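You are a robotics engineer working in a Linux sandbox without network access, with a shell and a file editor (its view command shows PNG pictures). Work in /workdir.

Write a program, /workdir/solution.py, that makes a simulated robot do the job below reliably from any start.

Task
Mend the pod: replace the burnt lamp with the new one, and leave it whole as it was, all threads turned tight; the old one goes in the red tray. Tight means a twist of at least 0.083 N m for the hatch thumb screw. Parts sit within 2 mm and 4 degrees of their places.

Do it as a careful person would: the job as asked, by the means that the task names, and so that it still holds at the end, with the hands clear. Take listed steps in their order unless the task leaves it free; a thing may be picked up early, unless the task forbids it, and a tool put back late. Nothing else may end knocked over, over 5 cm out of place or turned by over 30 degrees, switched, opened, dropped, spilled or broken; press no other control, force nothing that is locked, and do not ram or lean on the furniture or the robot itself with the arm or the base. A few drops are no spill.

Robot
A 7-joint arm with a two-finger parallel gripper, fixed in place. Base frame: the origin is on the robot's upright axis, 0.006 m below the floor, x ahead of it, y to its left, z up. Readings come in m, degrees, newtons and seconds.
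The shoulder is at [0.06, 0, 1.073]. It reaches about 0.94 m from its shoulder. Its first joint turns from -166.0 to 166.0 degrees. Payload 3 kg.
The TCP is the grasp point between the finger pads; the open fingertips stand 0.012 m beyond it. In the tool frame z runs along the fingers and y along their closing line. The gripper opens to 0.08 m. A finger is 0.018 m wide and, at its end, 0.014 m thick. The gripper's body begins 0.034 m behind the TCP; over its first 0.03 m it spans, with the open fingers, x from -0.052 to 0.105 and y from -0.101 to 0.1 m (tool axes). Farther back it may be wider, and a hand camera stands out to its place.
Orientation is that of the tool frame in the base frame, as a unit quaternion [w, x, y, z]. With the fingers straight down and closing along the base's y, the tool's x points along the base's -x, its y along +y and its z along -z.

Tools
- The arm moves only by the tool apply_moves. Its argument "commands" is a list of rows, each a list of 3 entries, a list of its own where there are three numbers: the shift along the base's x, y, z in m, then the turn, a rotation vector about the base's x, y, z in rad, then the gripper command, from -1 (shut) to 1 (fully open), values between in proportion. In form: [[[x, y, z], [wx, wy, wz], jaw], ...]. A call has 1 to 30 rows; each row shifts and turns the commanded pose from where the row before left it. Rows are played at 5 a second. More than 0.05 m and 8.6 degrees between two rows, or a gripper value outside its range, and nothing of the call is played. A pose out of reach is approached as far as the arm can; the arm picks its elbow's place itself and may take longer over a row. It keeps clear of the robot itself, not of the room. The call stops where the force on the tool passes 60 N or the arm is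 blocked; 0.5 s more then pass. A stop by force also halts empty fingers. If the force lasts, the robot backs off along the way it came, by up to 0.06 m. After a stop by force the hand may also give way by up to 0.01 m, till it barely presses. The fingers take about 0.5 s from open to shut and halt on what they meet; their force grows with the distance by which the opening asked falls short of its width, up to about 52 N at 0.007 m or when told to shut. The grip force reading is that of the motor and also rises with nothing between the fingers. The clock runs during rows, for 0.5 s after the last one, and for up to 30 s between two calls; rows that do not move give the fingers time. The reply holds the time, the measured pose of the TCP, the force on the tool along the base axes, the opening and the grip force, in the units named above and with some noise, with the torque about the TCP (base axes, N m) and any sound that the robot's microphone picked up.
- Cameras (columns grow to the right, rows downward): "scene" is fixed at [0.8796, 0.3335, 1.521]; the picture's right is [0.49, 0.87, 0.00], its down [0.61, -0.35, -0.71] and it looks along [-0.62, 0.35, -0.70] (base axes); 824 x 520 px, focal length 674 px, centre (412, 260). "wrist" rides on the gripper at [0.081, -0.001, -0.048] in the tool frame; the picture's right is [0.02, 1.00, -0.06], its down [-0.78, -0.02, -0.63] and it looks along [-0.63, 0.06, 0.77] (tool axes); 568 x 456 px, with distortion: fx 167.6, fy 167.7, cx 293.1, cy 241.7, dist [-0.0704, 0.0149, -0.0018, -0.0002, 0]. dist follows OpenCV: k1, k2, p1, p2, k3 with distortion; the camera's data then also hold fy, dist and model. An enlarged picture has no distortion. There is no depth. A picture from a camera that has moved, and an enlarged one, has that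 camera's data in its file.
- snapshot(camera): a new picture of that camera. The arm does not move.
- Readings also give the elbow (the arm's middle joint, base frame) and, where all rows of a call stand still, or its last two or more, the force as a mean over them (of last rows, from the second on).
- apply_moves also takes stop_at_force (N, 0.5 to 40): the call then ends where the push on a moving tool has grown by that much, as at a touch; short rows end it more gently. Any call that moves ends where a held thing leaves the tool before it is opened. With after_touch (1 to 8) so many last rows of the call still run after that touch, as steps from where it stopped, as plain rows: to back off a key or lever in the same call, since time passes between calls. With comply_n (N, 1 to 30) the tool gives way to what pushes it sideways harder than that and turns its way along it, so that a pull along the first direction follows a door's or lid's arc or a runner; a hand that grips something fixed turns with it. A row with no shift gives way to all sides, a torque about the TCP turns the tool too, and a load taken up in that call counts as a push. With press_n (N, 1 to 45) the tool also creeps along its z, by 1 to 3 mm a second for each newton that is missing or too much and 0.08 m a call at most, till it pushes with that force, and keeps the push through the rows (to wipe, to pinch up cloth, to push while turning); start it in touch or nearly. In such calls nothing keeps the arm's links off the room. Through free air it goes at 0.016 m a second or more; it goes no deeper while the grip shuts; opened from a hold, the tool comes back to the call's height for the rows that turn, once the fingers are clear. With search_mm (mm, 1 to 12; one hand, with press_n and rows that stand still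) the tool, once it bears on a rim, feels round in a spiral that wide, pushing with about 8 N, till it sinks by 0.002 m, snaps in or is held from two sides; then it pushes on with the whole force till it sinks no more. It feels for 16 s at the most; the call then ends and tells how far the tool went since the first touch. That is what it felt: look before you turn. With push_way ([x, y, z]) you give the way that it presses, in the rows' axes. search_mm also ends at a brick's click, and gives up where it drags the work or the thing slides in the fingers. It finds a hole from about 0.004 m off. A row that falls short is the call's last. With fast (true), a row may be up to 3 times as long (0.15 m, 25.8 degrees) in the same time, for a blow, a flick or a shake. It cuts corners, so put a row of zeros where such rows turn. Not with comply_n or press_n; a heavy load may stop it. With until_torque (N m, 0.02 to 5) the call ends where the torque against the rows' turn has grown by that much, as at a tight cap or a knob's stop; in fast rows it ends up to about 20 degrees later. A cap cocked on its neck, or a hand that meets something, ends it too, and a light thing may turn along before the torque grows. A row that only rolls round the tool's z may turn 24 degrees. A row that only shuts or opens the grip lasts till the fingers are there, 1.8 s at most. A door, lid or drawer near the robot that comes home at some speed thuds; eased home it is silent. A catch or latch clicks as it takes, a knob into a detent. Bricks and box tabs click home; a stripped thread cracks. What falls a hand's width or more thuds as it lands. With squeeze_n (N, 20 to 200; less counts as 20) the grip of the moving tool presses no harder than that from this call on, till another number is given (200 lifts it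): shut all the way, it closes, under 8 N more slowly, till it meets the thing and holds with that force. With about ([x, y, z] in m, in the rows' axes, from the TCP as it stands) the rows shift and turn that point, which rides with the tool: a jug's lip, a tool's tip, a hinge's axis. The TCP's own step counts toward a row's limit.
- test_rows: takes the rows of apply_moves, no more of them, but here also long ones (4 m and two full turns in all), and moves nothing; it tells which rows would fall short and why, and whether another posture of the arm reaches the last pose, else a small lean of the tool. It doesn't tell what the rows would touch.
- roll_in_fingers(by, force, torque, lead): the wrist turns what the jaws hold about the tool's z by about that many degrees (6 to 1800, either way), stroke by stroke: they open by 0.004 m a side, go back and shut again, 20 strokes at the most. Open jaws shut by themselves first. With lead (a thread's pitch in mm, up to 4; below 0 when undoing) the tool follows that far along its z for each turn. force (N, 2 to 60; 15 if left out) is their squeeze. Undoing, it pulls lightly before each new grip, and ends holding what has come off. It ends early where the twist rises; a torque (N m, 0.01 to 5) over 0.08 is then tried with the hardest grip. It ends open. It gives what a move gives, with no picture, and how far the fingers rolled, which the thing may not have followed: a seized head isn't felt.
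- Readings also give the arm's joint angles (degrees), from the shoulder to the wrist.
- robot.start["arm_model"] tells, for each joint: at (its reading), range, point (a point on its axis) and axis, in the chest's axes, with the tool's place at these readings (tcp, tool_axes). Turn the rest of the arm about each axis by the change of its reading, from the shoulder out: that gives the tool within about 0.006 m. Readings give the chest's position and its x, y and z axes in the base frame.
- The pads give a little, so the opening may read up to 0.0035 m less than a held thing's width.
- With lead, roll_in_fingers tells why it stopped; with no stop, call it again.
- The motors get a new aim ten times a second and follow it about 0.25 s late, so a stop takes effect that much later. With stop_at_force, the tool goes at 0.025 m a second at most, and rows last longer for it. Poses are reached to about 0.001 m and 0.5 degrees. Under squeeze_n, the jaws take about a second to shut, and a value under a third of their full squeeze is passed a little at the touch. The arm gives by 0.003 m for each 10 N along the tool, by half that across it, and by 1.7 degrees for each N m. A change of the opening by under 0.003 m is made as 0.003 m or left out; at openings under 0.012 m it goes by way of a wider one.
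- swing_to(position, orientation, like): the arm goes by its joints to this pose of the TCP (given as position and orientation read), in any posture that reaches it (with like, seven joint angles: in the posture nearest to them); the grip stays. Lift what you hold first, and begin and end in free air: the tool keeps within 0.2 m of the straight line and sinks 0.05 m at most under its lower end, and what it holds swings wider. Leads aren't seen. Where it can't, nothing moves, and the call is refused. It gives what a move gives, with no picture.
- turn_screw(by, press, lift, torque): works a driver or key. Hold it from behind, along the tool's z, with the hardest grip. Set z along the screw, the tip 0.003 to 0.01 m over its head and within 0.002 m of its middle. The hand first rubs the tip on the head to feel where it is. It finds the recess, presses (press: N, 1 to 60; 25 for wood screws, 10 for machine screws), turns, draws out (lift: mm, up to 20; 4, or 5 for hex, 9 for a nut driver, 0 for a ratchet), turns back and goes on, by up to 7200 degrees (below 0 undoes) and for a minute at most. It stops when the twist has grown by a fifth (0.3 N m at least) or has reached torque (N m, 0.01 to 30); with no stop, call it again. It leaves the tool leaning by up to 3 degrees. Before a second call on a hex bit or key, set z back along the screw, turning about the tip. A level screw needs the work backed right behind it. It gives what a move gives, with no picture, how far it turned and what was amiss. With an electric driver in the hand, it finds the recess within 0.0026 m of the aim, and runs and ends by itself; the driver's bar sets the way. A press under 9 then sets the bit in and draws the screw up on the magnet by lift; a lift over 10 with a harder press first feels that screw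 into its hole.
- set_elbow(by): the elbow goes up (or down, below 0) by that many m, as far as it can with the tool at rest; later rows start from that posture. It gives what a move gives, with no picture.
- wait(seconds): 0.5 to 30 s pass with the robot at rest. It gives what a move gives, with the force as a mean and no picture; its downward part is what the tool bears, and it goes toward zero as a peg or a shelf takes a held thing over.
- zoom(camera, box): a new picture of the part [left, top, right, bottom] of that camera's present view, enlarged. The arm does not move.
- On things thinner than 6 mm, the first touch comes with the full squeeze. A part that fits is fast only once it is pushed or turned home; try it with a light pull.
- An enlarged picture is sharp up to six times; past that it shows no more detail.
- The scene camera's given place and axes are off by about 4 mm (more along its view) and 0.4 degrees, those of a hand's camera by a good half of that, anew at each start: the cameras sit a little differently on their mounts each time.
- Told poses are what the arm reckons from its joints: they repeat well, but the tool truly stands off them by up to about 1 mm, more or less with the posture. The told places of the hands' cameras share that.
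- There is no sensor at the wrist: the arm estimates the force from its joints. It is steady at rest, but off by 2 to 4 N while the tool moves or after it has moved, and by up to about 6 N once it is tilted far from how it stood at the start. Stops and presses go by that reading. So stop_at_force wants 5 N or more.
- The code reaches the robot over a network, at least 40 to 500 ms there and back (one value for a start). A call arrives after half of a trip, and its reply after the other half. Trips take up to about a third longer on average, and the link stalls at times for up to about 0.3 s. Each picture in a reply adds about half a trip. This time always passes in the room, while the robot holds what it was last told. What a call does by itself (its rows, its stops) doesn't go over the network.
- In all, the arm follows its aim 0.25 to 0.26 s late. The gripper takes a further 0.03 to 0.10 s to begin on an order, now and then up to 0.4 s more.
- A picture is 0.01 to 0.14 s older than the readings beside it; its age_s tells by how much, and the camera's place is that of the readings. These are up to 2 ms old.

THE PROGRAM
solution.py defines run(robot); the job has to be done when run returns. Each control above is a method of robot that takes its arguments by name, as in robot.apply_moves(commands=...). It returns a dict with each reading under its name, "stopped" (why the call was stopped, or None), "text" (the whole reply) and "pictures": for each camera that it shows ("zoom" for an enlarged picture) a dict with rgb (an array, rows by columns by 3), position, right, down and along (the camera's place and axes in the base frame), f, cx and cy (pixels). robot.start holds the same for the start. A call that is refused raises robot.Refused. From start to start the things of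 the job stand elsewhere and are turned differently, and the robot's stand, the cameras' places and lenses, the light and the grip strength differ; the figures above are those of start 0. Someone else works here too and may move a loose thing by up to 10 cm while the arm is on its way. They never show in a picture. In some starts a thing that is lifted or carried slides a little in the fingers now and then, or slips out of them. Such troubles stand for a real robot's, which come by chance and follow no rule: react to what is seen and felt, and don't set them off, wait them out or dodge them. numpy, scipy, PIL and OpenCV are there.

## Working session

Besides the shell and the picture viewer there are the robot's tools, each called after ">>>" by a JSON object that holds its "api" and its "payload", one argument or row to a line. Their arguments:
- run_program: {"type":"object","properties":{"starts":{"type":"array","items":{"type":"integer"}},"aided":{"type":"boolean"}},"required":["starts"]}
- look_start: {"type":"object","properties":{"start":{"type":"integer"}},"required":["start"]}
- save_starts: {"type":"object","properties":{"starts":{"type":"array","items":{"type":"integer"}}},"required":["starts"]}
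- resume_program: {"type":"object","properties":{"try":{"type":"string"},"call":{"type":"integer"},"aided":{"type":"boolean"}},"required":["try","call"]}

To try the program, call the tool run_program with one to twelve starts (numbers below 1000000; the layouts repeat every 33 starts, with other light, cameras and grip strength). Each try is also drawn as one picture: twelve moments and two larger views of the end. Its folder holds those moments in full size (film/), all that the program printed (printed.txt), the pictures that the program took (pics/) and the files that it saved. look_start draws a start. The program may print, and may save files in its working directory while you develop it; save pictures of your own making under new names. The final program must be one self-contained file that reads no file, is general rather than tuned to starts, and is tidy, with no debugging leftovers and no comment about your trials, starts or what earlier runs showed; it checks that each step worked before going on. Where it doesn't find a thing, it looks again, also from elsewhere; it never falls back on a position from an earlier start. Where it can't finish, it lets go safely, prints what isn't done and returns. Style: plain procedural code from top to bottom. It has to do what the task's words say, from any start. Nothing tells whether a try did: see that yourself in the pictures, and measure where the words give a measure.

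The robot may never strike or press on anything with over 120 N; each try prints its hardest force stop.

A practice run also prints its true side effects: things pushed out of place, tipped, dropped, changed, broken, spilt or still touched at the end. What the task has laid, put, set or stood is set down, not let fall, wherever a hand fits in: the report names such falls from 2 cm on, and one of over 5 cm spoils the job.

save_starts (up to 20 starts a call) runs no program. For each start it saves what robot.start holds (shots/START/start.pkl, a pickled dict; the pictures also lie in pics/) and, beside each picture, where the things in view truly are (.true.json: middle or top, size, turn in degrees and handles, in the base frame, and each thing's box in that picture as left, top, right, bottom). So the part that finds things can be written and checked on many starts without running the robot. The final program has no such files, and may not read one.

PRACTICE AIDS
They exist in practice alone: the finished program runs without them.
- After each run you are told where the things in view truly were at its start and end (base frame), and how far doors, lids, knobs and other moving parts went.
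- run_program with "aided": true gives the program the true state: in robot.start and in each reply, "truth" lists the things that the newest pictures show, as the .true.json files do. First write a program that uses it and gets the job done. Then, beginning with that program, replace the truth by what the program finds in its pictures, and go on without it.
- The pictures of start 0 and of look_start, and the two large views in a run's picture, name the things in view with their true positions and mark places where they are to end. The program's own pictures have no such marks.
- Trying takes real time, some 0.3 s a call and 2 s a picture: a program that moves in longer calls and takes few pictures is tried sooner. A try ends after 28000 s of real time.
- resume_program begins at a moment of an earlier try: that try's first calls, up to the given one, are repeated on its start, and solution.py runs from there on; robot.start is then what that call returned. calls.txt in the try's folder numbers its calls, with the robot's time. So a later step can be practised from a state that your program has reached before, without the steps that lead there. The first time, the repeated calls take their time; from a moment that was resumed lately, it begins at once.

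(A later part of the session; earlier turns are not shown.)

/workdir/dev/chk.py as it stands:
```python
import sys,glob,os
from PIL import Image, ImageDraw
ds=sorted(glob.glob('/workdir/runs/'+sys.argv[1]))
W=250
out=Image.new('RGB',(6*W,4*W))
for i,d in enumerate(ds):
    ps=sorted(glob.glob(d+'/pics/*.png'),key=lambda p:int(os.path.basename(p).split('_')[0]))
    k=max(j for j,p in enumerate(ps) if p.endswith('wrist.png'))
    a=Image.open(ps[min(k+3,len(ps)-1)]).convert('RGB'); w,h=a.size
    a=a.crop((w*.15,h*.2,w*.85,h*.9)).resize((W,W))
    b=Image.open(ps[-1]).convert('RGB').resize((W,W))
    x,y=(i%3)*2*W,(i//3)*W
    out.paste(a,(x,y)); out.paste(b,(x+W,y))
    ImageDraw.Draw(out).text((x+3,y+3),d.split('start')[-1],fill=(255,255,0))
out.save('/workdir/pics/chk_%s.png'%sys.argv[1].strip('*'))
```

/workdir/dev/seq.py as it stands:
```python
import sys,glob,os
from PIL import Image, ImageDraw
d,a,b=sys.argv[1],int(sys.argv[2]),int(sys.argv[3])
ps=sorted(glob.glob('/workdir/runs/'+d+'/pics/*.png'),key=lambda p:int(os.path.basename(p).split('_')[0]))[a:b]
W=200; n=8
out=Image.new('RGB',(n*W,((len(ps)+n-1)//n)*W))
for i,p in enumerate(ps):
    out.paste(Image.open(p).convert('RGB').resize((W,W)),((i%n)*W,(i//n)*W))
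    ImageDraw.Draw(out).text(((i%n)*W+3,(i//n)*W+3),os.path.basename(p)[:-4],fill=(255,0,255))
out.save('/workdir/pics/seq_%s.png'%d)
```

View /workdir/pics/seq_050_start5008.png

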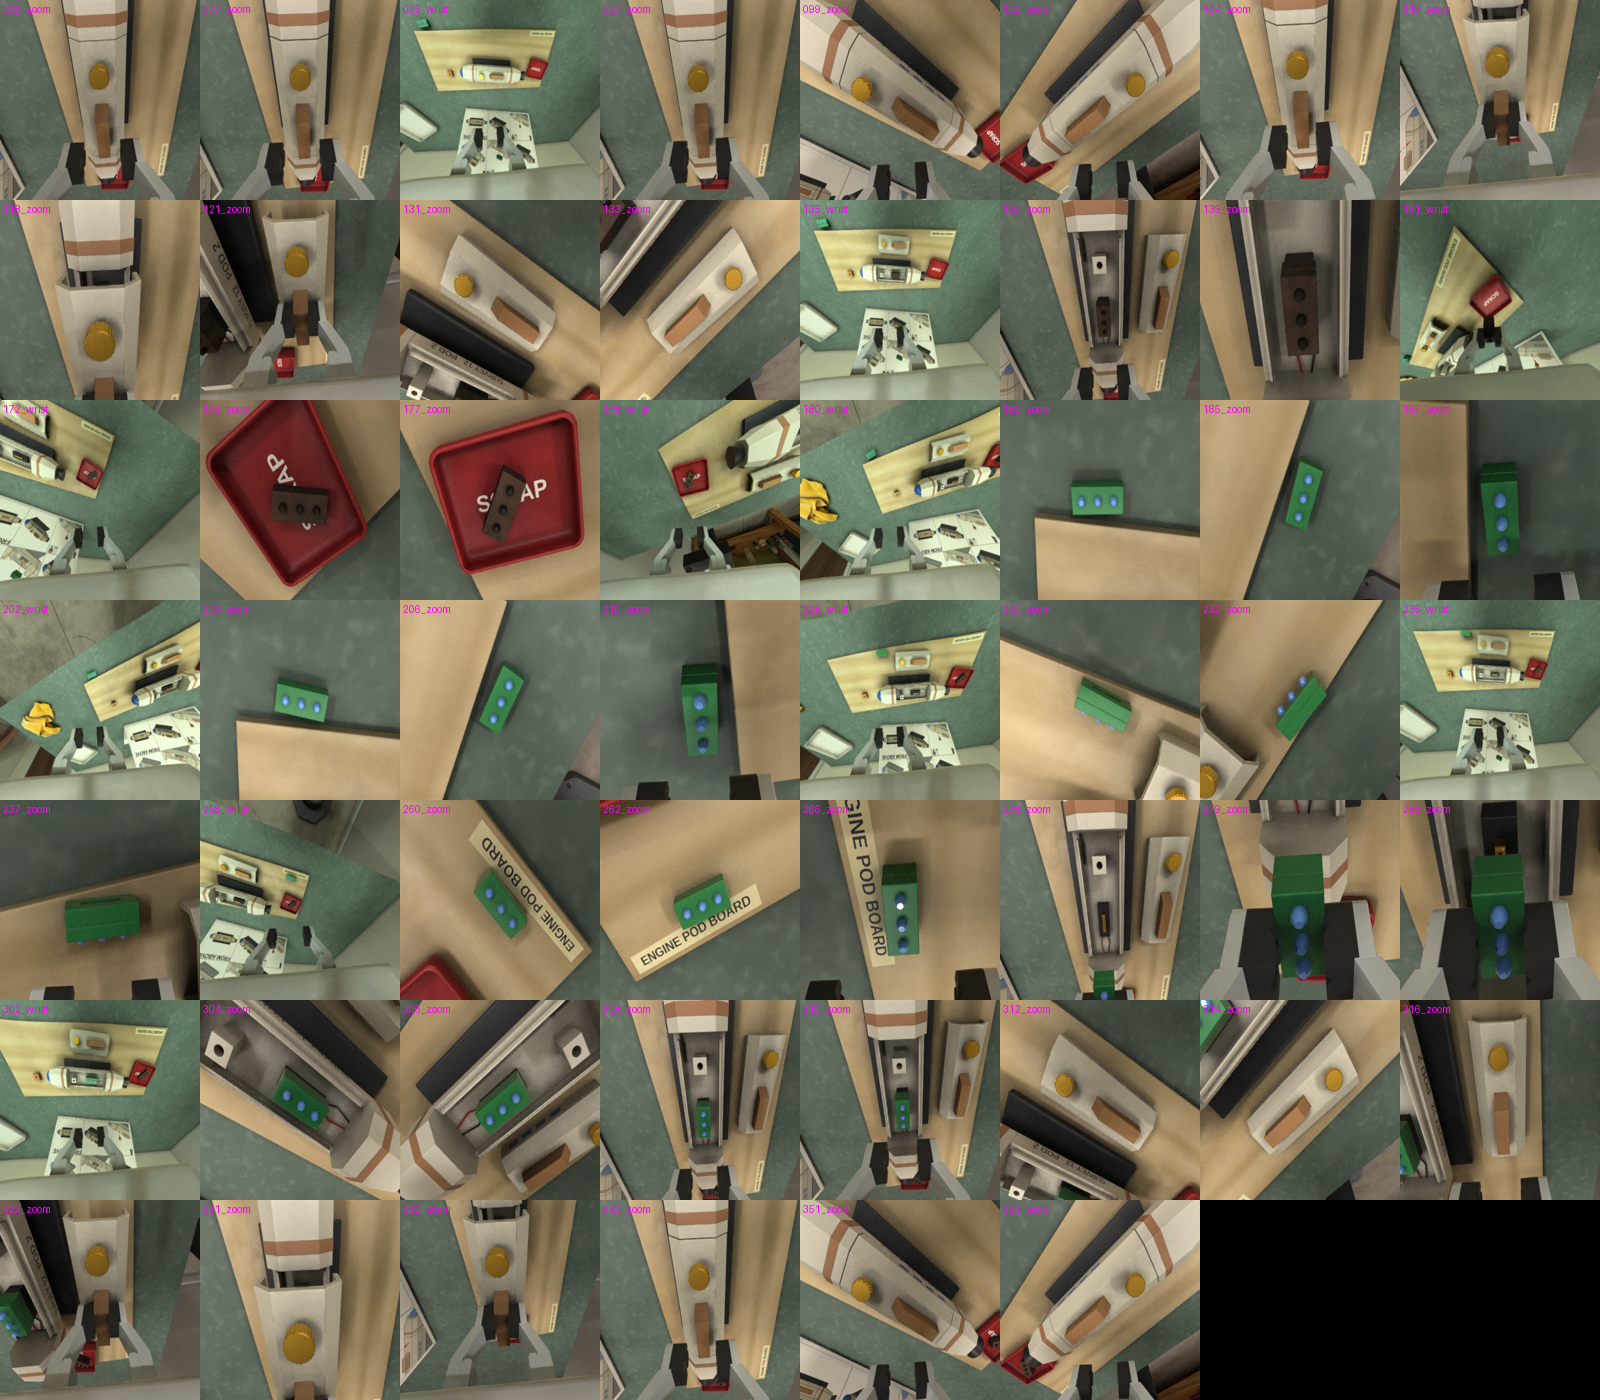

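View /workdir/pics/seq_050_start5010.png

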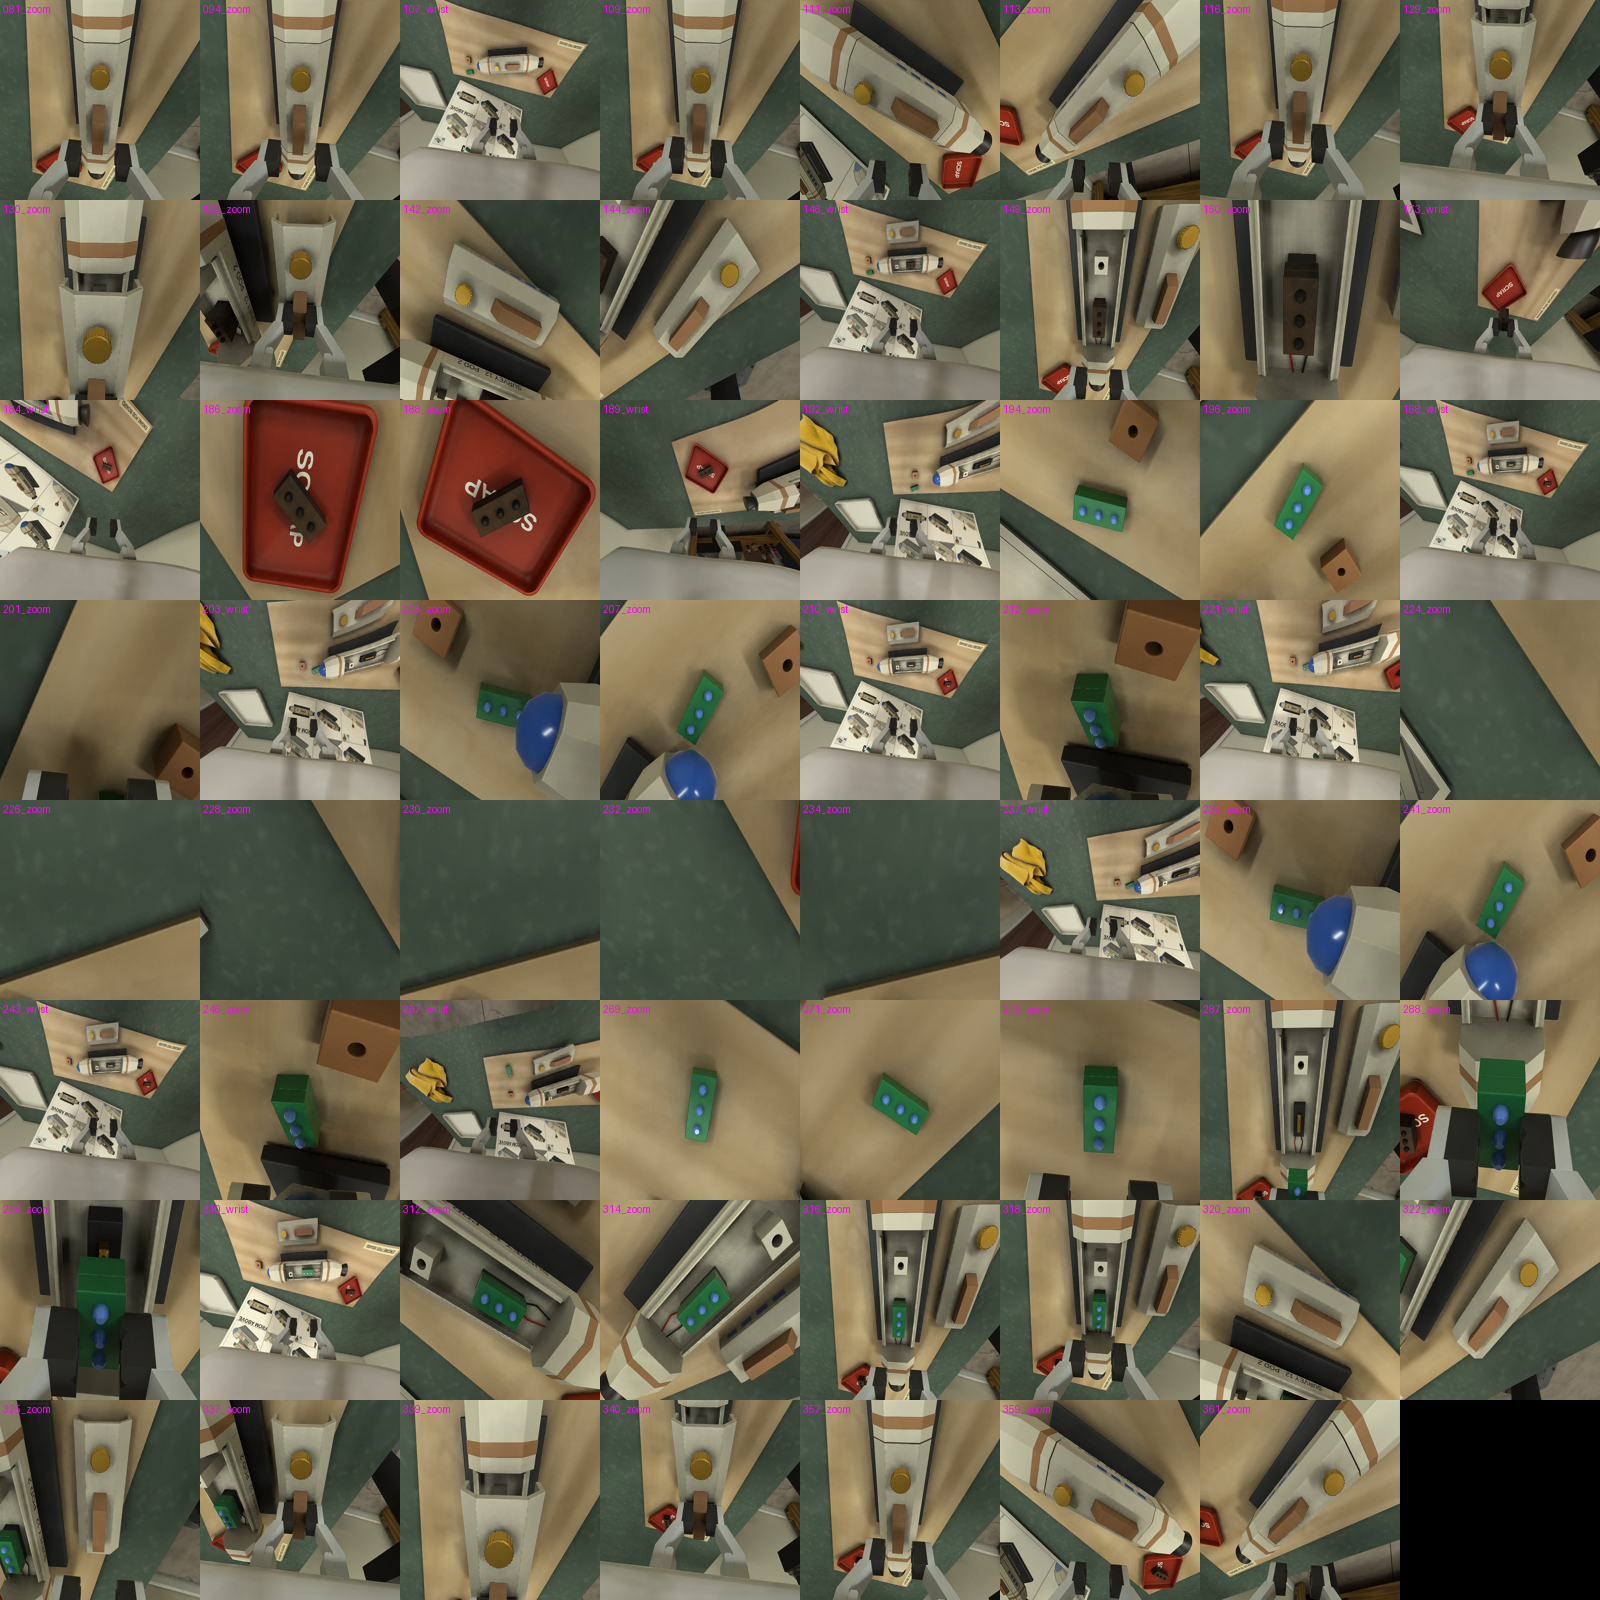

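View /workdir/pics/seq_051_start5018.png

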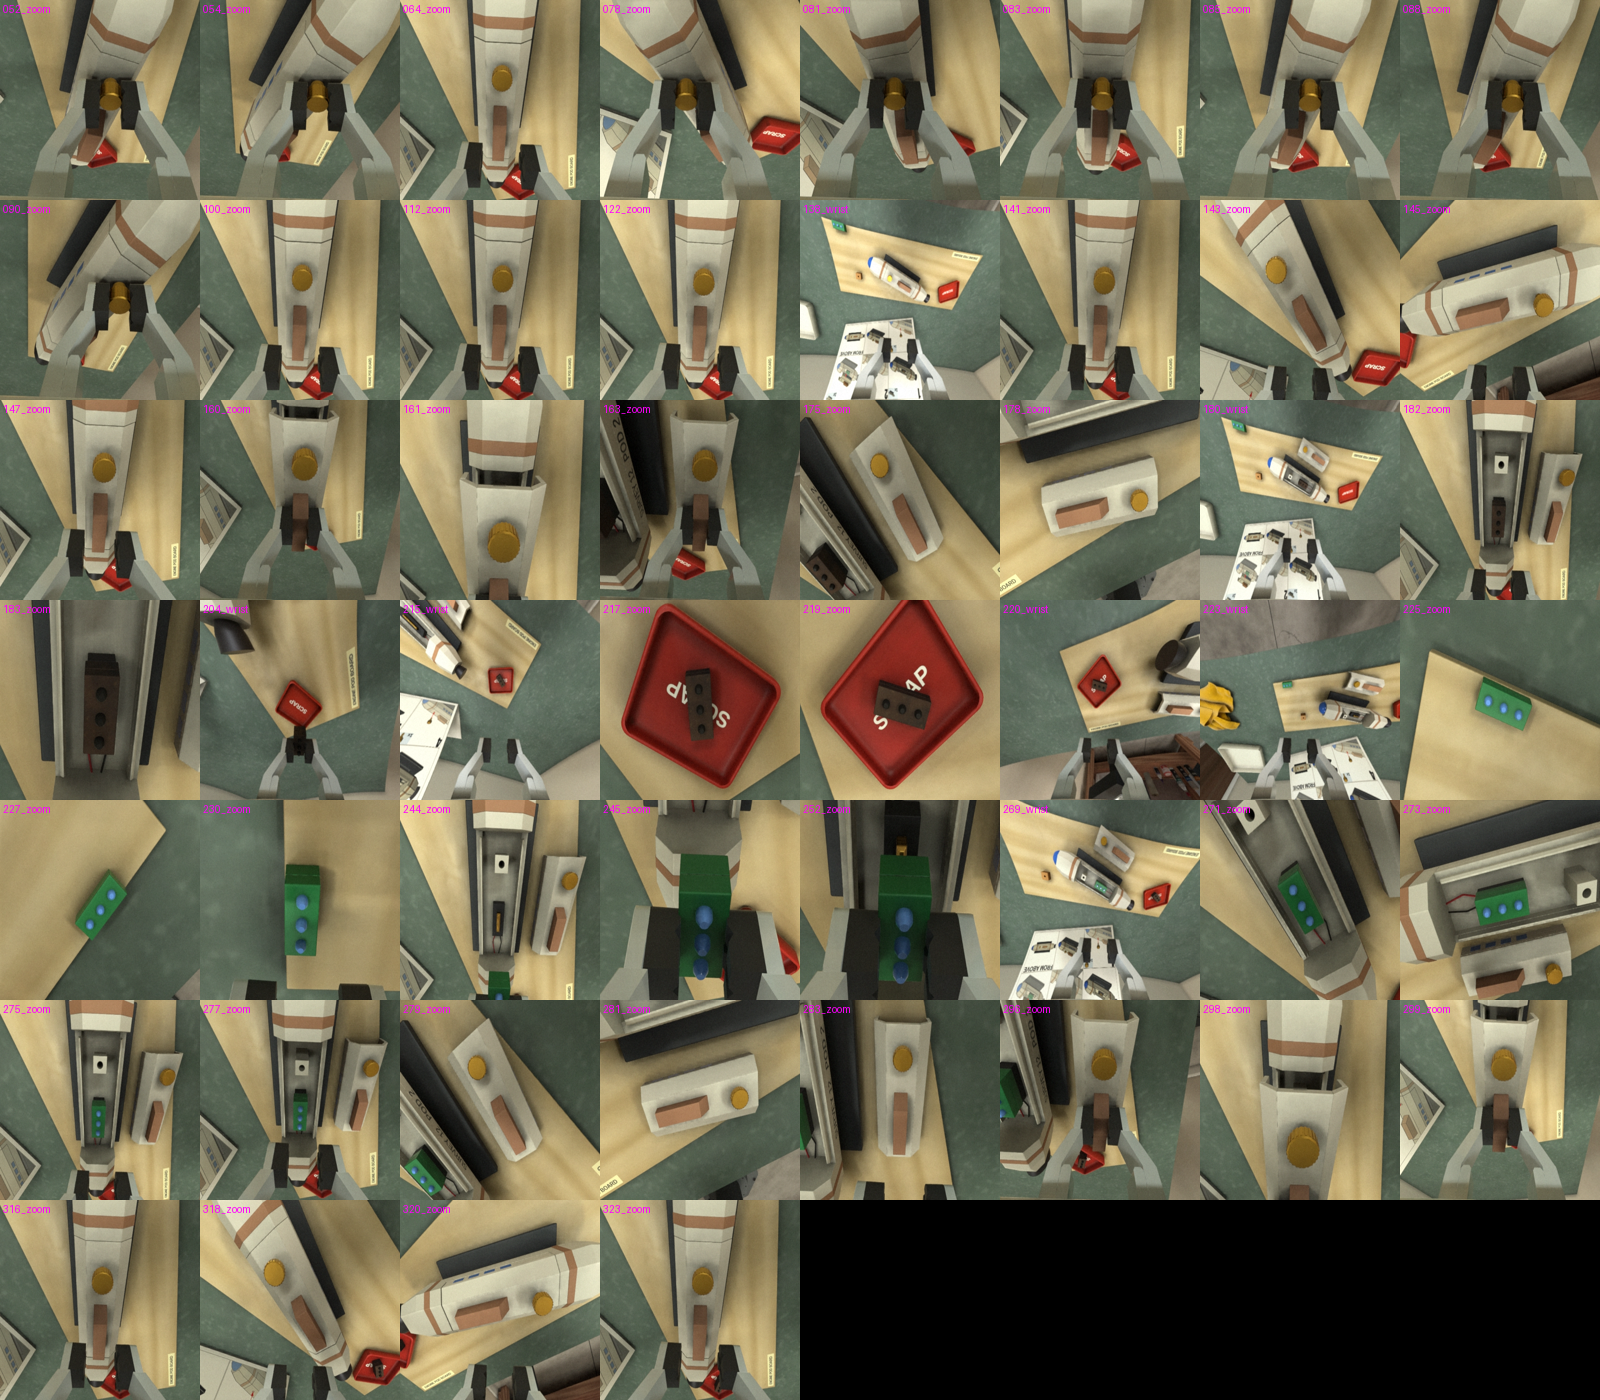

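View /workdir/pics/seq_052_start5030.png

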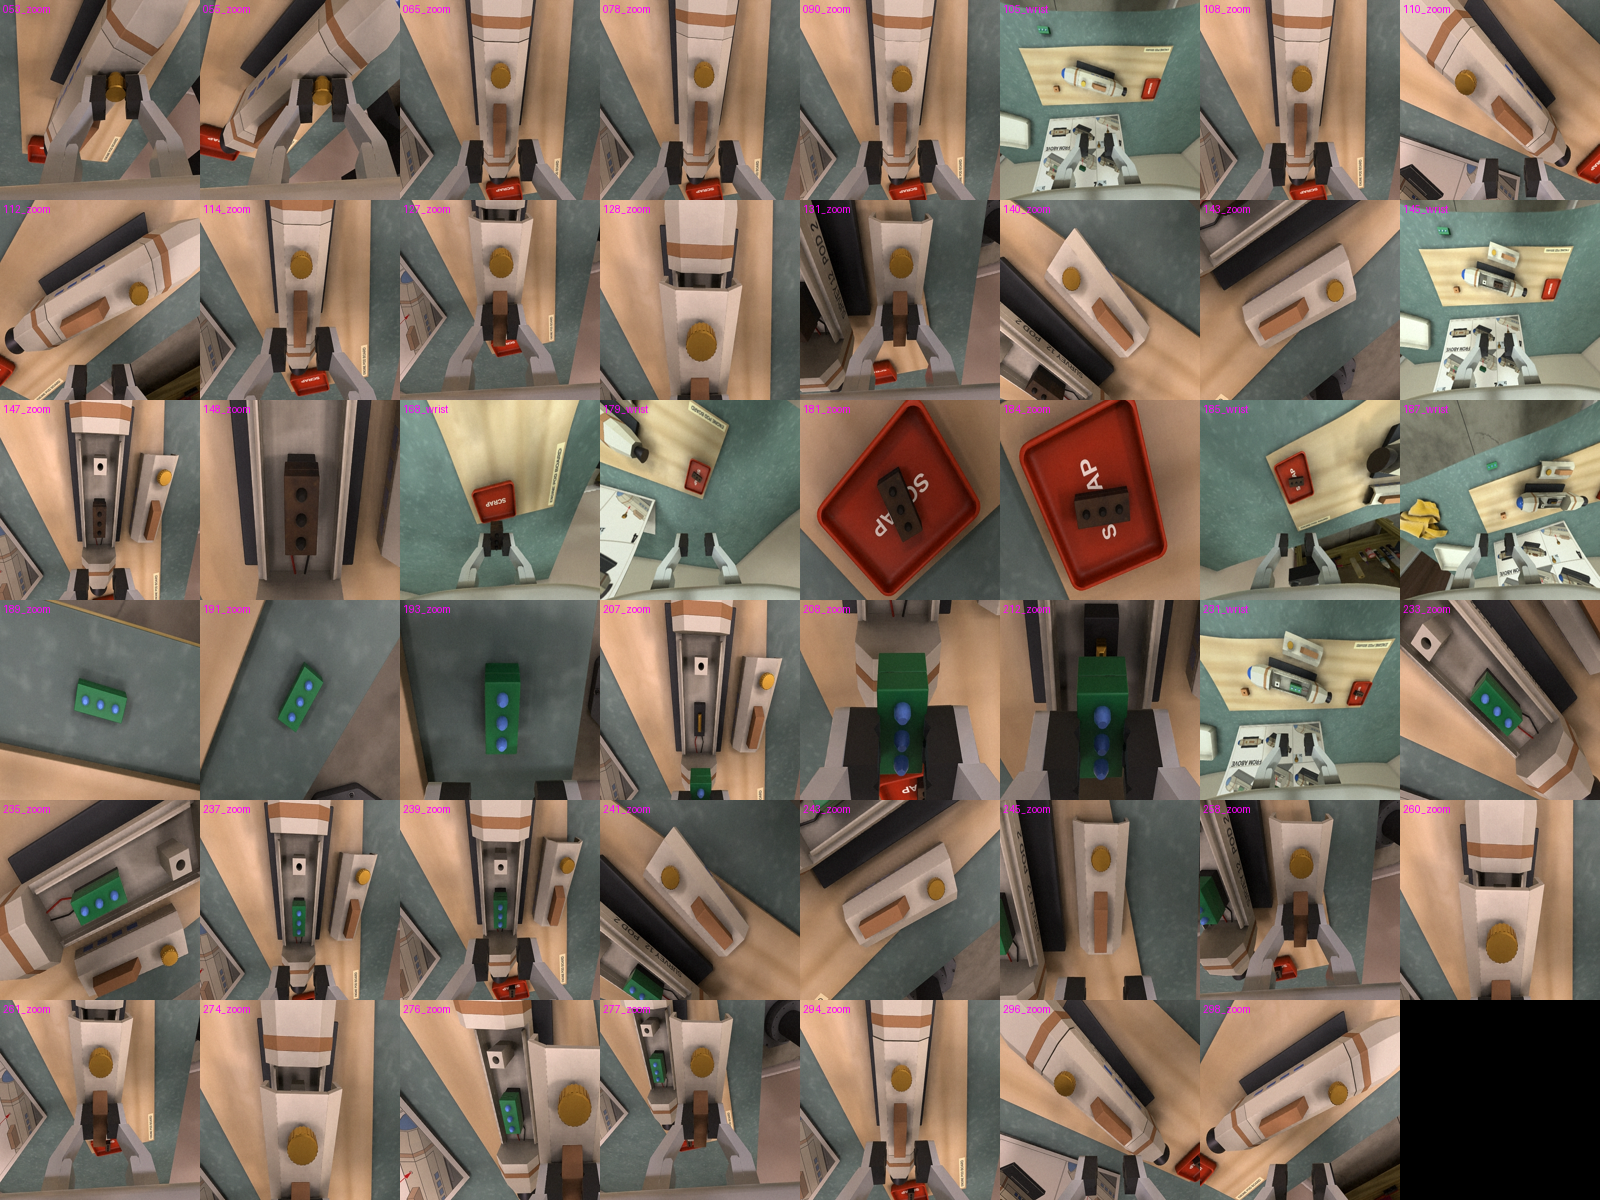

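```bash
cd /workdir && cmp solution.py final_candidate_1.py && echo "final saved"; for d in runs/0[2-4]*_start*; do s=${d##*start}; if [ -f $d/log.txt ] && [ $((s % 33)) -eq 25 ]; then python dev/ev.py "$(basename $d)" | cut -c1-220; fi; done; python dev/build.py
```

```text
final saved
025_start25 twF pop snap low[-7.8 -0.4 13.5] h4.4 h2.1 h0.4 twT h0.2 |  | The pod is mended. / calls 285 sim 686 cpu 14
030_start58 twF pop 
    SLIP #125 scrap_burnt_lamp/pry_lamp_out pod[-17.1 -0.4 20.4|-0.2 -4.4 0.0]
    #127 pry_lamp_out=None #156 STOP set_down stopped in row 1: the force on the tool passed its limit at 60 N (the  #179 touch(grip) 
    SLIP #183 fit_new_lamp/plug_lamp_in pod[233.8 -114.0 51.1|9.9 -0.2 0.1]
    #196 touch(grip) snap | pick_lamp3 lift_hatch1 plug_lamp_in2 find_lamp5 | Not done: put the hatch back; tighten the thumb screw / calls 229 sim 530 cpu 22
032_start322 twF pop snap low[-7.4 0.2 13.8] h4.5 h2.2 h0.3 twF h0.2 |  | The pod is mended. / calls 288 sim 726 cpu 21
```

>>> {"api": "run_program", "payload": {
  "starts": [5008],
  "aided": true
}}

```text
start 5008: the program ran to its end; ended at 733 s after 302 calls; force stops 0; side effects: none; picture: runs/053_start5008/film.png
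truly, at the start (base frame, m): pod hatch middle [0.318, 0.674, 0.82], turned -6.0 degrees; new lamp middle [0.56, 0.522, 0.749], turned -175.0 degrees; hatch thumb screw middle [0.356, 0.67, 0.828], turned -172.0 degrees; red tray top [0.099, 0.678, 0.756], turned -13.0 degrees
truly, at the end (base frame, m): pod hatch middle [0.318, 0.666, 0.82], turned -4.0 degrees; hatch thumb screw middle [0.356, 0.664, 0.827], turned 110.0 degrees; burnt lamp middle [0.098, 0.68, 0.763], turned -140.0 degrees; red tray top [0.099, 0.68, 0.756], turned -13.0 degrees; engine pod middle [0.313, 0.667, 0.789], turned -4.0 degrees; engine pod board middle [0.328, 0.649, 0.755], turned -2.0 degrees; red tray middle [0.099, 0.68, 0.76], turned -13.0 degrees; engine pod leaflet middle [0.3, 0.978, 0.875], turned -10.0 degrees
The pod is mended.
calls 302 sim 733 cpu 20
```

```bash
cd /workdir && cp final_candidate_1.py solution.py; d=$(basename $(ls -d runs/*_start5008 | tail -1)); echo $d; dev/lg $d '> fit_new_lamp' '< plug_lamp_in' 'fit[0-9]|engine pod|red tray|hatch|burnt' | cut -c1-170 | head -70
```

```text
053_start5008
 > fit_new_lamp #151
 > find_lamp #151
 #152 appl[29] t367 pod[211.4 -33.7 128.9|-100.2 0.2 -0.1] F [-2.5 -1.1 0.8] T [-0.07 -0.07 -0.12] w22.1 q3=17 q7=-14 
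 #154 appl[9] t370 pod[248.6 -91.1 49.7|-76.8 -0.2 -0.0] F [-0.1 -0.3 -0.2] T [-0.15 0.18 0.0] w22.1 q3=20 q7=-39 
 #156 appl[19] t375 pod[230.3 -137.2 48.9|33.0 0.3 -0.2] F [-1.2 1.2 0.1] T [-0.25 0.11 -0.09] w22.1 q3=39 q7=-140 
 < measure_lamp ([559.5 522.4 744.2|4.7] 0.9442)
 < find_lamp [559.5 522.4 744.2|4.7]
 < lamp_grip ([559.5 522.4 763.3|4.7] 0.0151 0.0235)
 > pick_lamp #157
 #158 appl[10] t378 pod[258.1 -121.1 -30.0|11.4 0.0 -0.2] F [-0.4 -1.3 -0.4] T [0.09 0.17 -0.03] w22.1 q3=31 q7=-121 
 > grip #159
 #160 appl[2 200] t380 pod[258.1 -121.1 -29.9|11.4 0.0 -0.2] F [-0.4 -1.3 -0.5] T [0.08 0.17 -0.06] w22.1 q3=31 q7=-121 
 #161 appl[4] t381 pod[259.0 -120.7 -50.0|11.4 0.0 -0.2] F [-0.9 -1.3 1.1] T [0.11 0.12 -0.1] w22.1 q3=30 q7=-121 
 #162 appl[3] t382 pod[259.0 -120.7 -49.9|11.4 0.0 -0.2] F [-0.9 -1.3 1.0] T [0.12 0.1 -0.1] w22.1 q3=30 q7=-121 
 #163 appl[3] t384 pod[258.7 -119.9 -48.9|11.3 -0.0 0.3] F [-0.6 -1.5 0.7] T [0.08 0.2 -0.16] w22.1 q3=31 q7=-121 
 #164 appl[3] t385 pod[258.5 -119.9 -49.1|11.4 0.0 -0.2] F [0.1 -1.7 0.4] T [0.14 0.26 -0.05] w22.1 q3=30 q7=-121 
 #165 appl[11 6] t388 pod[258.6 -119.6 -62.5|11.4 0.0 -0.1] F [-1.4 -2.0 4.5] T [0.04 0.06 -0.15] w21.9 q3=30 q7=-121 
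 #166 appl[2 20] t389 pod[258.4 -119.0 -62.6|11.4 -0.1 -0.0] F [-1.4 -0.3 4.5] T [0.09 0.09 -0.15] w14.7 q3=30 q7=-121 
 TRUE new lamp [0.559 0.523 0.749] -175.0 1 [0.743 0.756]
 #167 appl[2 200] t391 pod[258.5 -119.1 -62.6|11.4 -0.1 0.1] F [-1.4 -1.0 4.9] T [0.07 0.1 -0.16] w14.5 q3=30 q7=-121 
 TRUE new lamp [0.56 0.523 0.749] -175.0 1 [0.743 0.756]
 < grip True
 #168 appl[6] t392 pod[258.4 -120.1 -40.1|11.4 -0.1 -0.0] F [-0.9 -1.2 -1.2] T [0.04 0.03 -0.1] w14.5 q3=31 q7=-121 
 TRUE new lamp [0.559 0.522 0.772] -175.0 1 [0.766 0.778]
 < pick_lamp [-0.4 0.9 20.5|-0.0 -0.1 -0.0]
 > plug_lamp_in #168
 #169 appl[20] t397 pod[-35.3 -0.2 60.0|-0.2 0.1 -0.0] F [-1.4 -1.7 1.3] T [0.12 0.01 -0.13] w14.5 q3=35 q7=-85 
 TRUE new lamp [0.282 0.677 0.872] 173.0 1 [0.865 0.878]
 > see_pod #169
 #170 appl[5] t399 pod[-35.3 -0.2 60.1|-0.2 0.1 -0.0] F [-1.4 -1.7 1.3] T [0.13 0.02 -0.11] w14.5 q3=35 q7=-85 
 < see_pod True
 > in_hand #171
 < in_hand [-0.9 -0.2 21.8|0.1 -0.2 -0.0]
 #173 appl[5] t401 pod[-15.7 0.3 14.5|-0.2 -0.3 0.0] F [-0.9 -1.3 1.6] T [-0.04 0.0 0.01] w14.5 q3=33 q7=-86 
 TRUE new lamp [0.301 0.674 0.826] 173.0 1 [0.82 0.833]
 #174 appl[3] t402 pod[-14.5 -0.6 14.5|0.2 -0.3 0.0] F [-1.7 -1.0 1.1] T [-0.01 -0.08 -0.02] w14.5 q3=33 q7=-86 
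 TRUE new lamp [0.302 0.673 0.826] 173.0 1 [0.82 0.833]
 #175 appl[3] t404 pod[-14.5 0.4 13.5|0.2 -0.3 0.0] F [-1.2 -1.2 1.3] T [0.06 -0.04 -0.01] w14.5 q3=33 q7=-86 
 TRUE new lamp [0.302 0.674 0.825] 173.0 1 [0.819 0.832]
 #176 appl[3] t405 pod[-15.1 -0.5 13.7|0.2 -0.3 0.0] F [-1.1 -1.1 0.9] T [0.08 0.06 -0.04] w14.5 q3=33 q7=-86 
 TRUE new lamp [0.302 0.673 0.826] 173.0 1 [0.819 0.832]
 #177 appl[3] t406 pod[-14.4 -0.5 14.5|-0.1 0.1 -0.1] F [-1.4 -0.7 0.6] T [-0.01 0.02 -0.06] w14.5 q3=33 q7=-86 
 TRUE new lamp [0.302 0.673 0.826] 173.0 1 [0.82 0.833]
 > in_hand #177
 < in_hand [-0.7 -0.1 21.5|0.1 0.1 -0.0]
 #179 appl[3] t408 pod[-14.6 -0.5 6.5|-0.1 0.1 -0.1] F [-1.1 -0.9 1.7] T [0.06 0.03 0.04] w14.5 q3=33 q7=-86 
 TRUE new lamp [0.303 0.673 0.818] 173.0 6 [0.81 0.827]
 #180 appl[3] t409 pod[-14.6 -0.5 6.5|-0.1 0.1 -0.1] F [-1.1 -1.0 1.7] T [0.07 0.02 0.03] w14.5 q3=33 q7=-86 
 #181 appl[3] t411 pod[-14.9 0.4 6.7|0.2 0.1 0.2] F [-1.2 -0.4 1.4] T [-0.02 0.0 -0.04] w14.5 q3=33 q7=-86 
 TRUE new lamp [0.303 0.674 0.819] 173.0 6 [0.81 0.827]
 #182 appl[3] t412 pod[-14.9 0.4 6.7|0.2 0.1 0.2] F [-1.2 -0.3 1.4] T [-0.03 0.0 -0.06] w14.5 q3=33 q7=-86 
 #183 appl[3] t413 pod[-14.9 0.4 6.7|0.2 0.1 0.2] F [-1.2 -0.3 1.4] T [-0.03 -0.01 -0.05] w14.5 q3=33 q7=-86 
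 #184 appl[9 6] t415 pod[-15.5 0.1 5.3|0.2 0.1 0.2] F [-1.0 -0.5 1.1] T [-0.01 0.03 -0.07] w14.5 q3=33 q7=-86 ['TOUCH4']
 TRUE new lamp [0.302 0.674 0.817] 173.0 6 [0.809 0.825]
 > push_home #184
 #185 appl[6 10] t417 pod[-15.7 0.2 1.5|0.2 0.1 0.2] F [-1.8 -3.9 8.6] T [-0.07 0.07 -0.03] w14.5 q3=33 q7=-86 
 TRUE new lamp [0.302 0.674 0.813] 173.0 6 [0.805 0.821]
 #186 appl[6 20] t418 pod[-15.4 0.3 -0.7|0.3 0.3 0.1] F [-3.3 -8.6 19.8] T [-0.25 0.33 -0.01] w14.5 q3=33 q7=-87 
 TRUE new lamp [0.302 0.674 0.811] 173.0 5 [0.803 0.819]
 #187 appl[6 30] t420 pod[-14.5 1.3 -2.8|0.3 0.3 0.6] F [-3.5 -11.4 29.8] T [-0.07 0.29 -0.04] w14.5 q3=33 q7=-86 ['heard: snap']
 TRUE new lamp [0.303 0.675 0.81] 173.0 0 [0.803 0.816]
 #188 appl[6 1] t422 pod[-15.2 0.0 -2.9|0.3 0.2 0.2] F [0.3 1.2 1.5] T [0.04 0.09 -0.06] w14.5 q3=33 q7=-86 
 TRUE new lamp [0.302 0.674 0.81] 173.0 0 [0.803 0.816]
 < push_home None
 #189 appl[2 200] t424 pod[-15.2 0.0 -2.9|0.3 0.2 0.2] F [-0.8 -0.3 1.6] T [-0.02 0.11 -0.09] w22.5 q3=33 q7=-86 
 #190 appl[4] t425 pod[-15.0 0.1 22.9|0.3 0.2 0.2] F [-1.0 -0.5 -0.4] T [0.02 0.02 -0.21] w22.5 q3=34 q7=-87 
 #191 appl[2 20] t427 pod[-15.0 0.1 22.8|0.3 0.2 0.2] F [-1.1 -0.5 -0.4] T [0.02 0.04 -0.22] w0.0 q3=34 q7=-87 
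 #192 appl[2 200] t428 pod[-15.0 0.1 22.8|0.3 0.2 0.2] F [-1.1 -0.6 -0.4] T [0.03 0.03 -0.23] w22.1 q3=34 q7=-87 
 < plug_lamp_in None
```

```bash
cd /workdir && cmp solution.py runs/052_start5032/solution.py && echo "clean file in place" && grep -c -E "_INJECT|_Proxy|truth" solution.py
```

```text
clean file in place
0
```

>>> {"api": "run_program", "payload": {
  "starts": [91007,123456,234567,345678,456789,567890,678901,789012,890123,901234]
}}

```text
start 91007: the program ran to its end; ended at 910 s after 323 calls; force stops 0; side effects: none; picture: runs/054_start91007/film.png
truly, at the start (base frame, m): pod hatch middle [0.239, 0.643, 0.823], turned 8.0 degrees; new lamp middle [0.449, 0.54, 0.762], turned 166.0 degrees; hatch thumb screw middle [0.276, 0.649, 0.83], turned 140.0 degrees; red tray top [-0.02, 0.685, 0.76], turned -99.0 degrees; engine pod middle [0.234, 0.642, 0.793], turned 8.0 degrees; engine pod board middle [0.221, 0.64, 0.759], turned -2.0 degrees; red tray middle [-0.02, 0.685, 0.765], turned -99.0 degrees
truly, at the end (base frame, m): pod hatch middle [0.238, 0.643, 0.823], turned 7.0 degrees; hatch thumb screw middle [0.276, 0.647, 0.829], turned 68.0 degrees; burnt lamp middle [-0.02, 0.686, 0.767], turned 10.0 degrees; red tray top [-0.02, 0.686, 0.76], turned -99.0 degrees; engine pod middle [0.234, 0.642, 0.793], turned 7.0 degrees; engine pod board middle [0.221, 0.641, 0.759], turned -2.0 degrees; engine pod leaflet middle [0.155, 0.94, 0.879], turned -7.0 degrees; red tray middle [-0.02, 0.686, 0.765], turned -99.0 degrees
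The pod is mended.

start 123456: the program ran to its end; ended at 757 s after 296 calls; force stops 0; side effects: none; picture: runs/054_start123456/film.png
truly, at the start (base frame, m): pod hatch middle [0.593, 0.46, 0.816], turned -63.0 degrees; new lamp middle [0.751, 0.298, 0.756], turned -153.0 degrees; hatch thumb screw middle [0.61, 0.427, 0.823], turned -80.0 degrees; red tray top [0.412, 0.661, 0.754], turned 135.0 degrees
truly, at the end (base frame, m): pod hatch middle [0.594, 0.459, 0.816], turned -63.0 degrees; hatch thumb screw middle [0.611, 0.426, 0.823], turned 74.0 degrees; burnt lamp middle [0.412, 0.661, 0.76], turned -60.0 degrees; red tray top [0.413, 0.661, 0.754], turned 135.0 degrees; engine pod middle [0.592, 0.463, 0.786], turned -63.0 degrees; engine pod board middle [0.562, 0.446, 0.753], turned -46.0 degrees; engine pod leaflet middle [0.729, 0.706, 0.873], turned -66.0 degrees; red tray middle [0.413, 0.661, 0.758], turned 135.0 degrees
The pod is mended.

start 234567: the program ran to its end; ended at 723 s after 298 calls; force stops 0; side effects: none; picture: runs/054_start234567/film.png
truly, at the start (base frame, m): pod hatch middle [0.593, 0.46, 0.816], turned -63.0 degrees; new lamp middle [0.751, 0.298, 0.756], turned -153.0 degrees; hatch thumb screw middle [0.61, 0.427, 0.823], turned -80.0 degrees; red tray top [0.412, 0.661, 0.754], turned 135.0 degrees
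truly, at the end (base frame, m): pod hatch middle [0.589, 0.454, 0.816], turned -62.0 degrees; hatch thumb screw middle [0.606, 0.421, 0.823], turned 72.0 degrees; burnt lamp middle [0.411, 0.661, 0.76], turned -60.0 degrees; red tray top [0.412, 0.661, 0.754], turned 135.0 degrees; engine pod middle [0.586, 0.458, 0.786], turned -62.0 degrees; engine pod board middle [0.561, 0.446, 0.753], turned -46.0 degrees; engine pod leaflet middle [0.729, 0.706, 0.873], turned -66.0 degrees; red tray middle [0.412, 0.661, 0.758], turned 135.0 degrees
The pod is mended.

start 345678: the program ran to its end; ended at 707 s after 300 calls; force stops 0; side effects: none; picture: runs/054_start345678/film.png
truly, at the start (base frame, m): pod hatch middle [0.593, 0.46, 0.816], turned -63.0 degrees; new lamp middle [0.751, 0.298, 0.756], turned -153.0 degrees; hatch thumb screw middle [0.61, 0.427, 0.823], turned -80.0 degrees
truly, at the end (base frame, m): pod hatch middle [0.595, 0.46, 0.816], turned -63.0 degrees; hatch thumb screw middle [0.611, 0.427, 0.823], turned 65.0 degrees; burnt lamp middle [0.413, 0.661, 0.76], turned -60.0 degrees; red tray top [0.414, 0.662, 0.754], turned 135.0 degrees; engine pod middle [0.592, 0.464, 0.786], turned -63.0 degrees; engine pod board middle [0.563, 0.447, 0.753], turned -46.0 degrees; engine pod leaflet middle [0.729, 0.706, 0.873], turned -66.0 degrees; red tray middle [0.414, 0.662, 0.758], turned 135.0 degrees
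The pod is mended.

start 456789: the program ran to its end; ended at 783 s after 301 calls; force stops 0; side effects: none; picture: runs/054_start456789/film.png
truly, at the start (base frame, m): pod hatch middle [0.593, 0.46, 0.816], turned -63.0 degrees; new lamp middle [0.751, 0.298, 0.756], turned -153.0 degrees; hatch thumb screw middle [0.61, 0.427, 0.823], turned -80.0 degrees; red tray top [0.412, 0.661, 0.754], turned 135.0 degrees
truly, at the end (base frame, m): pod hatch middle [0.594, 0.46, 0.816], turned -63.0 degrees; hatch thumb screw middle [0.61, 0.426, 0.823], turned 82.0 degrees; burnt lamp middle [0.412, 0.661, 0.76], turned -60.0 degrees; red tray top [0.413, 0.662, 0.754], turned 135.0 degrees; engine pod middle [0.591, 0.464, 0.786], turned -63.0 degrees; engine pod board middle [0.562, 0.446, 0.753], turned -46.0 degrees; engine pod leaflet middle [0.729, 0.706, 0.873], turned -66.0 degrees; red tray middle [0.413, 0.662, 0.758], turned 135.0 degrees
The pod is mended.

start 567890: the program ran to its end; ended at 864 s after 326 calls; force stops 0; side effects: none; picture: runs/054_start567890/film.png
truly, at the start (base frame, m): pod hatch middle [0.239, 0.643, 0.823], turned 8.0 degrees; new lamp middle [0.449, 0.54, 0.762], turned 166.0 degrees; hatch thumb screw middle [0.276, 0.649, 0.83], turned 140.0 degrees; red tray top [-0.02, 0.685, 0.76], turned -99.0 degrees; engine pod middle [0.234, 0.642, 0.793], turned 8.0 degrees; engine pod board middle [0.221, 0.64, 0.759], turned -2.0 degrees
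truly, at the end (base frame, m): pod hatch middle [0.24, 0.642, 0.823], turned 7.0 degrees; hatch thumb screw middle [0.277, 0.646, 0.829], turned 69.0 degrees; burnt lamp middle [-0.021, 0.685, 0.767], turned 10.0 degrees; red tray top [-0.02, 0.686, 0.76], turned -99.0 degrees; engine pod middle [0.235, 0.641, 0.793], turned 7.0 degrees; engine pod board middle [0.221, 0.64, 0.759], turned -2.0 degrees; engine pod leaflet middle [0.155, 0.94, 0.879], turned -7.0 degrees; red tray middle [-0.02, 0.686, 0.765], turned -99.0 degrees
The pod is mended.

start 678901: the program ran to its end; ended at 753 s after 300 calls; force stops 0; side effects: none; picture: runs/054_start678901/film.png
truly, at the start (base frame, m): pod hatch middle [0.318, 0.674, 0.82], turned -6.0 degrees; new lamp middle [0.559, 0.523, 0.749], turned -175.0 degrees; hatch thumb screw middle [0.356, 0.67, 0.828], turned -172.0 degrees; red tray top [0.099, 0.678, 0.756], turned -13.0 degrees
truly, at the end (base frame, m): pod hatch middle [0.319, 0.672, 0.82], turned -7.0 degrees; hatch thumb screw middle [0.357, 0.668, 0.827], turned 111.0 degrees; burnt lamp middle [0.095, 0.678, 0.763], turned -140.0 degrees; red tray top [0.1, 0.679, 0.756], turned -13.0 degrees; engine pod middle [0.314, 0.673, 0.789], turned -7.0 degrees; engine pod board middle [0.328, 0.649, 0.755], turned -2.0 degrees; red tray middle [0.1, 0.679, 0.76], turned -13.0 degrees; engine pod leaflet middle [0.299, 0.978, 0.875], turned -10.0 degrees
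The pod is mended.

start 789012: the program ran to its end; ended at 854 s after 343 calls; force stops 0; side effects: none; picture: runs/054_start789012/film.png
truly, at the start (base frame, m): pod hatch middle [0.765, 0.363, 0.812], turned -55.0 degrees; new lamp middle [0.888, 0.12, 0.751], turned -10.0 degrees; hatch thumb screw middle [0.786, 0.332, 0.818], turned -55.0 degrees; red tray top [0.622, 0.537, 0.749], turned -14.0 degrees
truly, at the end (base frame, m): pod hatch middle [0.767, 0.36, 0.812], turned -59.0 degrees; hatch thumb screw middle [0.787, 0.328, 0.818], turned 25.0 degrees; burnt lamp middle [0.624, 0.537, 0.755], turned -90.0 degrees; red tray top [0.626, 0.538, 0.749], turned -14.0 degrees; engine pod middle [0.765, 0.364, 0.781], turned -58.0 degrees; engine pod board middle [0.755, 0.365, 0.747], turned -42.0 degrees; red tray middle [0.626, 0.538, 0.752], turned -14.0 degrees; engine pod leaflet middle [1.045, 0.525, 0.868], turned -60.0 degrees
The pod is mended.

start 890123: the program ran to its end; ended at 774 s after 307 calls; force stops 0; side effects: none; picture: runs/054_start890123/film.png
truly, at the start (base frame, m): pod hatch middle [0.324, 0.753, 0.823], turned -10.0 degrees; new lamp middle [0.51, 0.615, 0.752], turned 1.0 degrees; hatch thumb screw middle [0.362, 0.746, 0.829], turned -10.0 degrees; red tray top [0.042, 0.782, 0.759], turned 93.0 degrees; red tray middle [0.042, 0.782, 0.763], turned 93.0 degrees; engine pod middle [0.32, 0.753, 0.792], turned -10.0 degrees; engine pod board middle [0.304, 0.752, 0.758], turned 3.0 degrees
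truly, at the end (base frame, m): pod hatch middle [0.327, 0.749, 0.823], turned -13.0 degrees; hatch thumb screw middle [0.364, 0.74, 0.829], turned -178.0 degrees; burnt lamp middle [0.043, 0.783, 0.765], turned -10.0 degrees; red tray top [0.042, 0.783, 0.759], turned 93.0 degrees; engine pod middle [0.322, 0.75, 0.792], turned -14.0 degrees; engine pod board middle [0.305, 0.753, 0.758], turned 3.0 degrees; engine pod leaflet middle [0.377, 1.04, 0.878], turned 5.0 degrees; red tray middle [0.042, 0.783, 0.763], turned 93.0 degrees
The pod is mended.

start 901234: the program ran to its end; ended at 919 s after 387 calls; force stops 0; side effects: none; picture: runs/054_start901234/film.png
truly, at the start (base frame, m): pod hatch middle [0.306, 0.699, 0.823], turned -23.0 degrees; new lamp middle [0.505, 0.597, 0.761], turned -76.0 degrees; hatch thumb screw middle [0.341, 0.684, 0.829], turned -23.0 degrees; red tray top [0.096, 0.772, 0.759], turned 20.0 degrees
truly, at the end (base frame, m): pod hatch middle [0.309, 0.7, 0.823], turned -24.0 degrees; hatch thumb screw middle [0.343, 0.685, 0.829], turned 97.0 degrees; burnt lamp middle [0.1, 0.773, 0.765], turned 30.0 degrees; red tray top [0.098, 0.773, 0.759], turned 20.0 degrees; engine pod middle [0.304, 0.702, 0.792], turned -24.0 degrees; engine pod board middle [0.319, 0.696, 0.757], turned -6.0 degrees; engine pod leaflet middle [0.378, 0.928, 0.879], turned -7.0 degrees; red tray middle [0.098, 0.773, 0.763], turned 20.0 degrees
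The pod is mended.
```

```bash
cd /workdir && python dev/chk.py '054*'; for d in runs/054_*; do echo -n "${d##*start}:$(grep -c snapshot $d/calls.txt)/$(grep -c zoom $d/calls.txt)/$(grep -c roll $d/calls.txt) "; done; sed -i 's/W=200; n=8/W=150; n=10/' dev/seq.py; python dev/seq.py 054_start901234 20 -10; cmp solution.py runs/054_start901234/solution.py && echo same
```

```text
123456:11/58/5 234567:11/58/5 345678:11/58/5 456789:11/58/5 567890:11/60/7 678901:11/58/5 789012:13/63/7 890123:11/59/6 901234:14/69/6 91007:11/60/7 same
```

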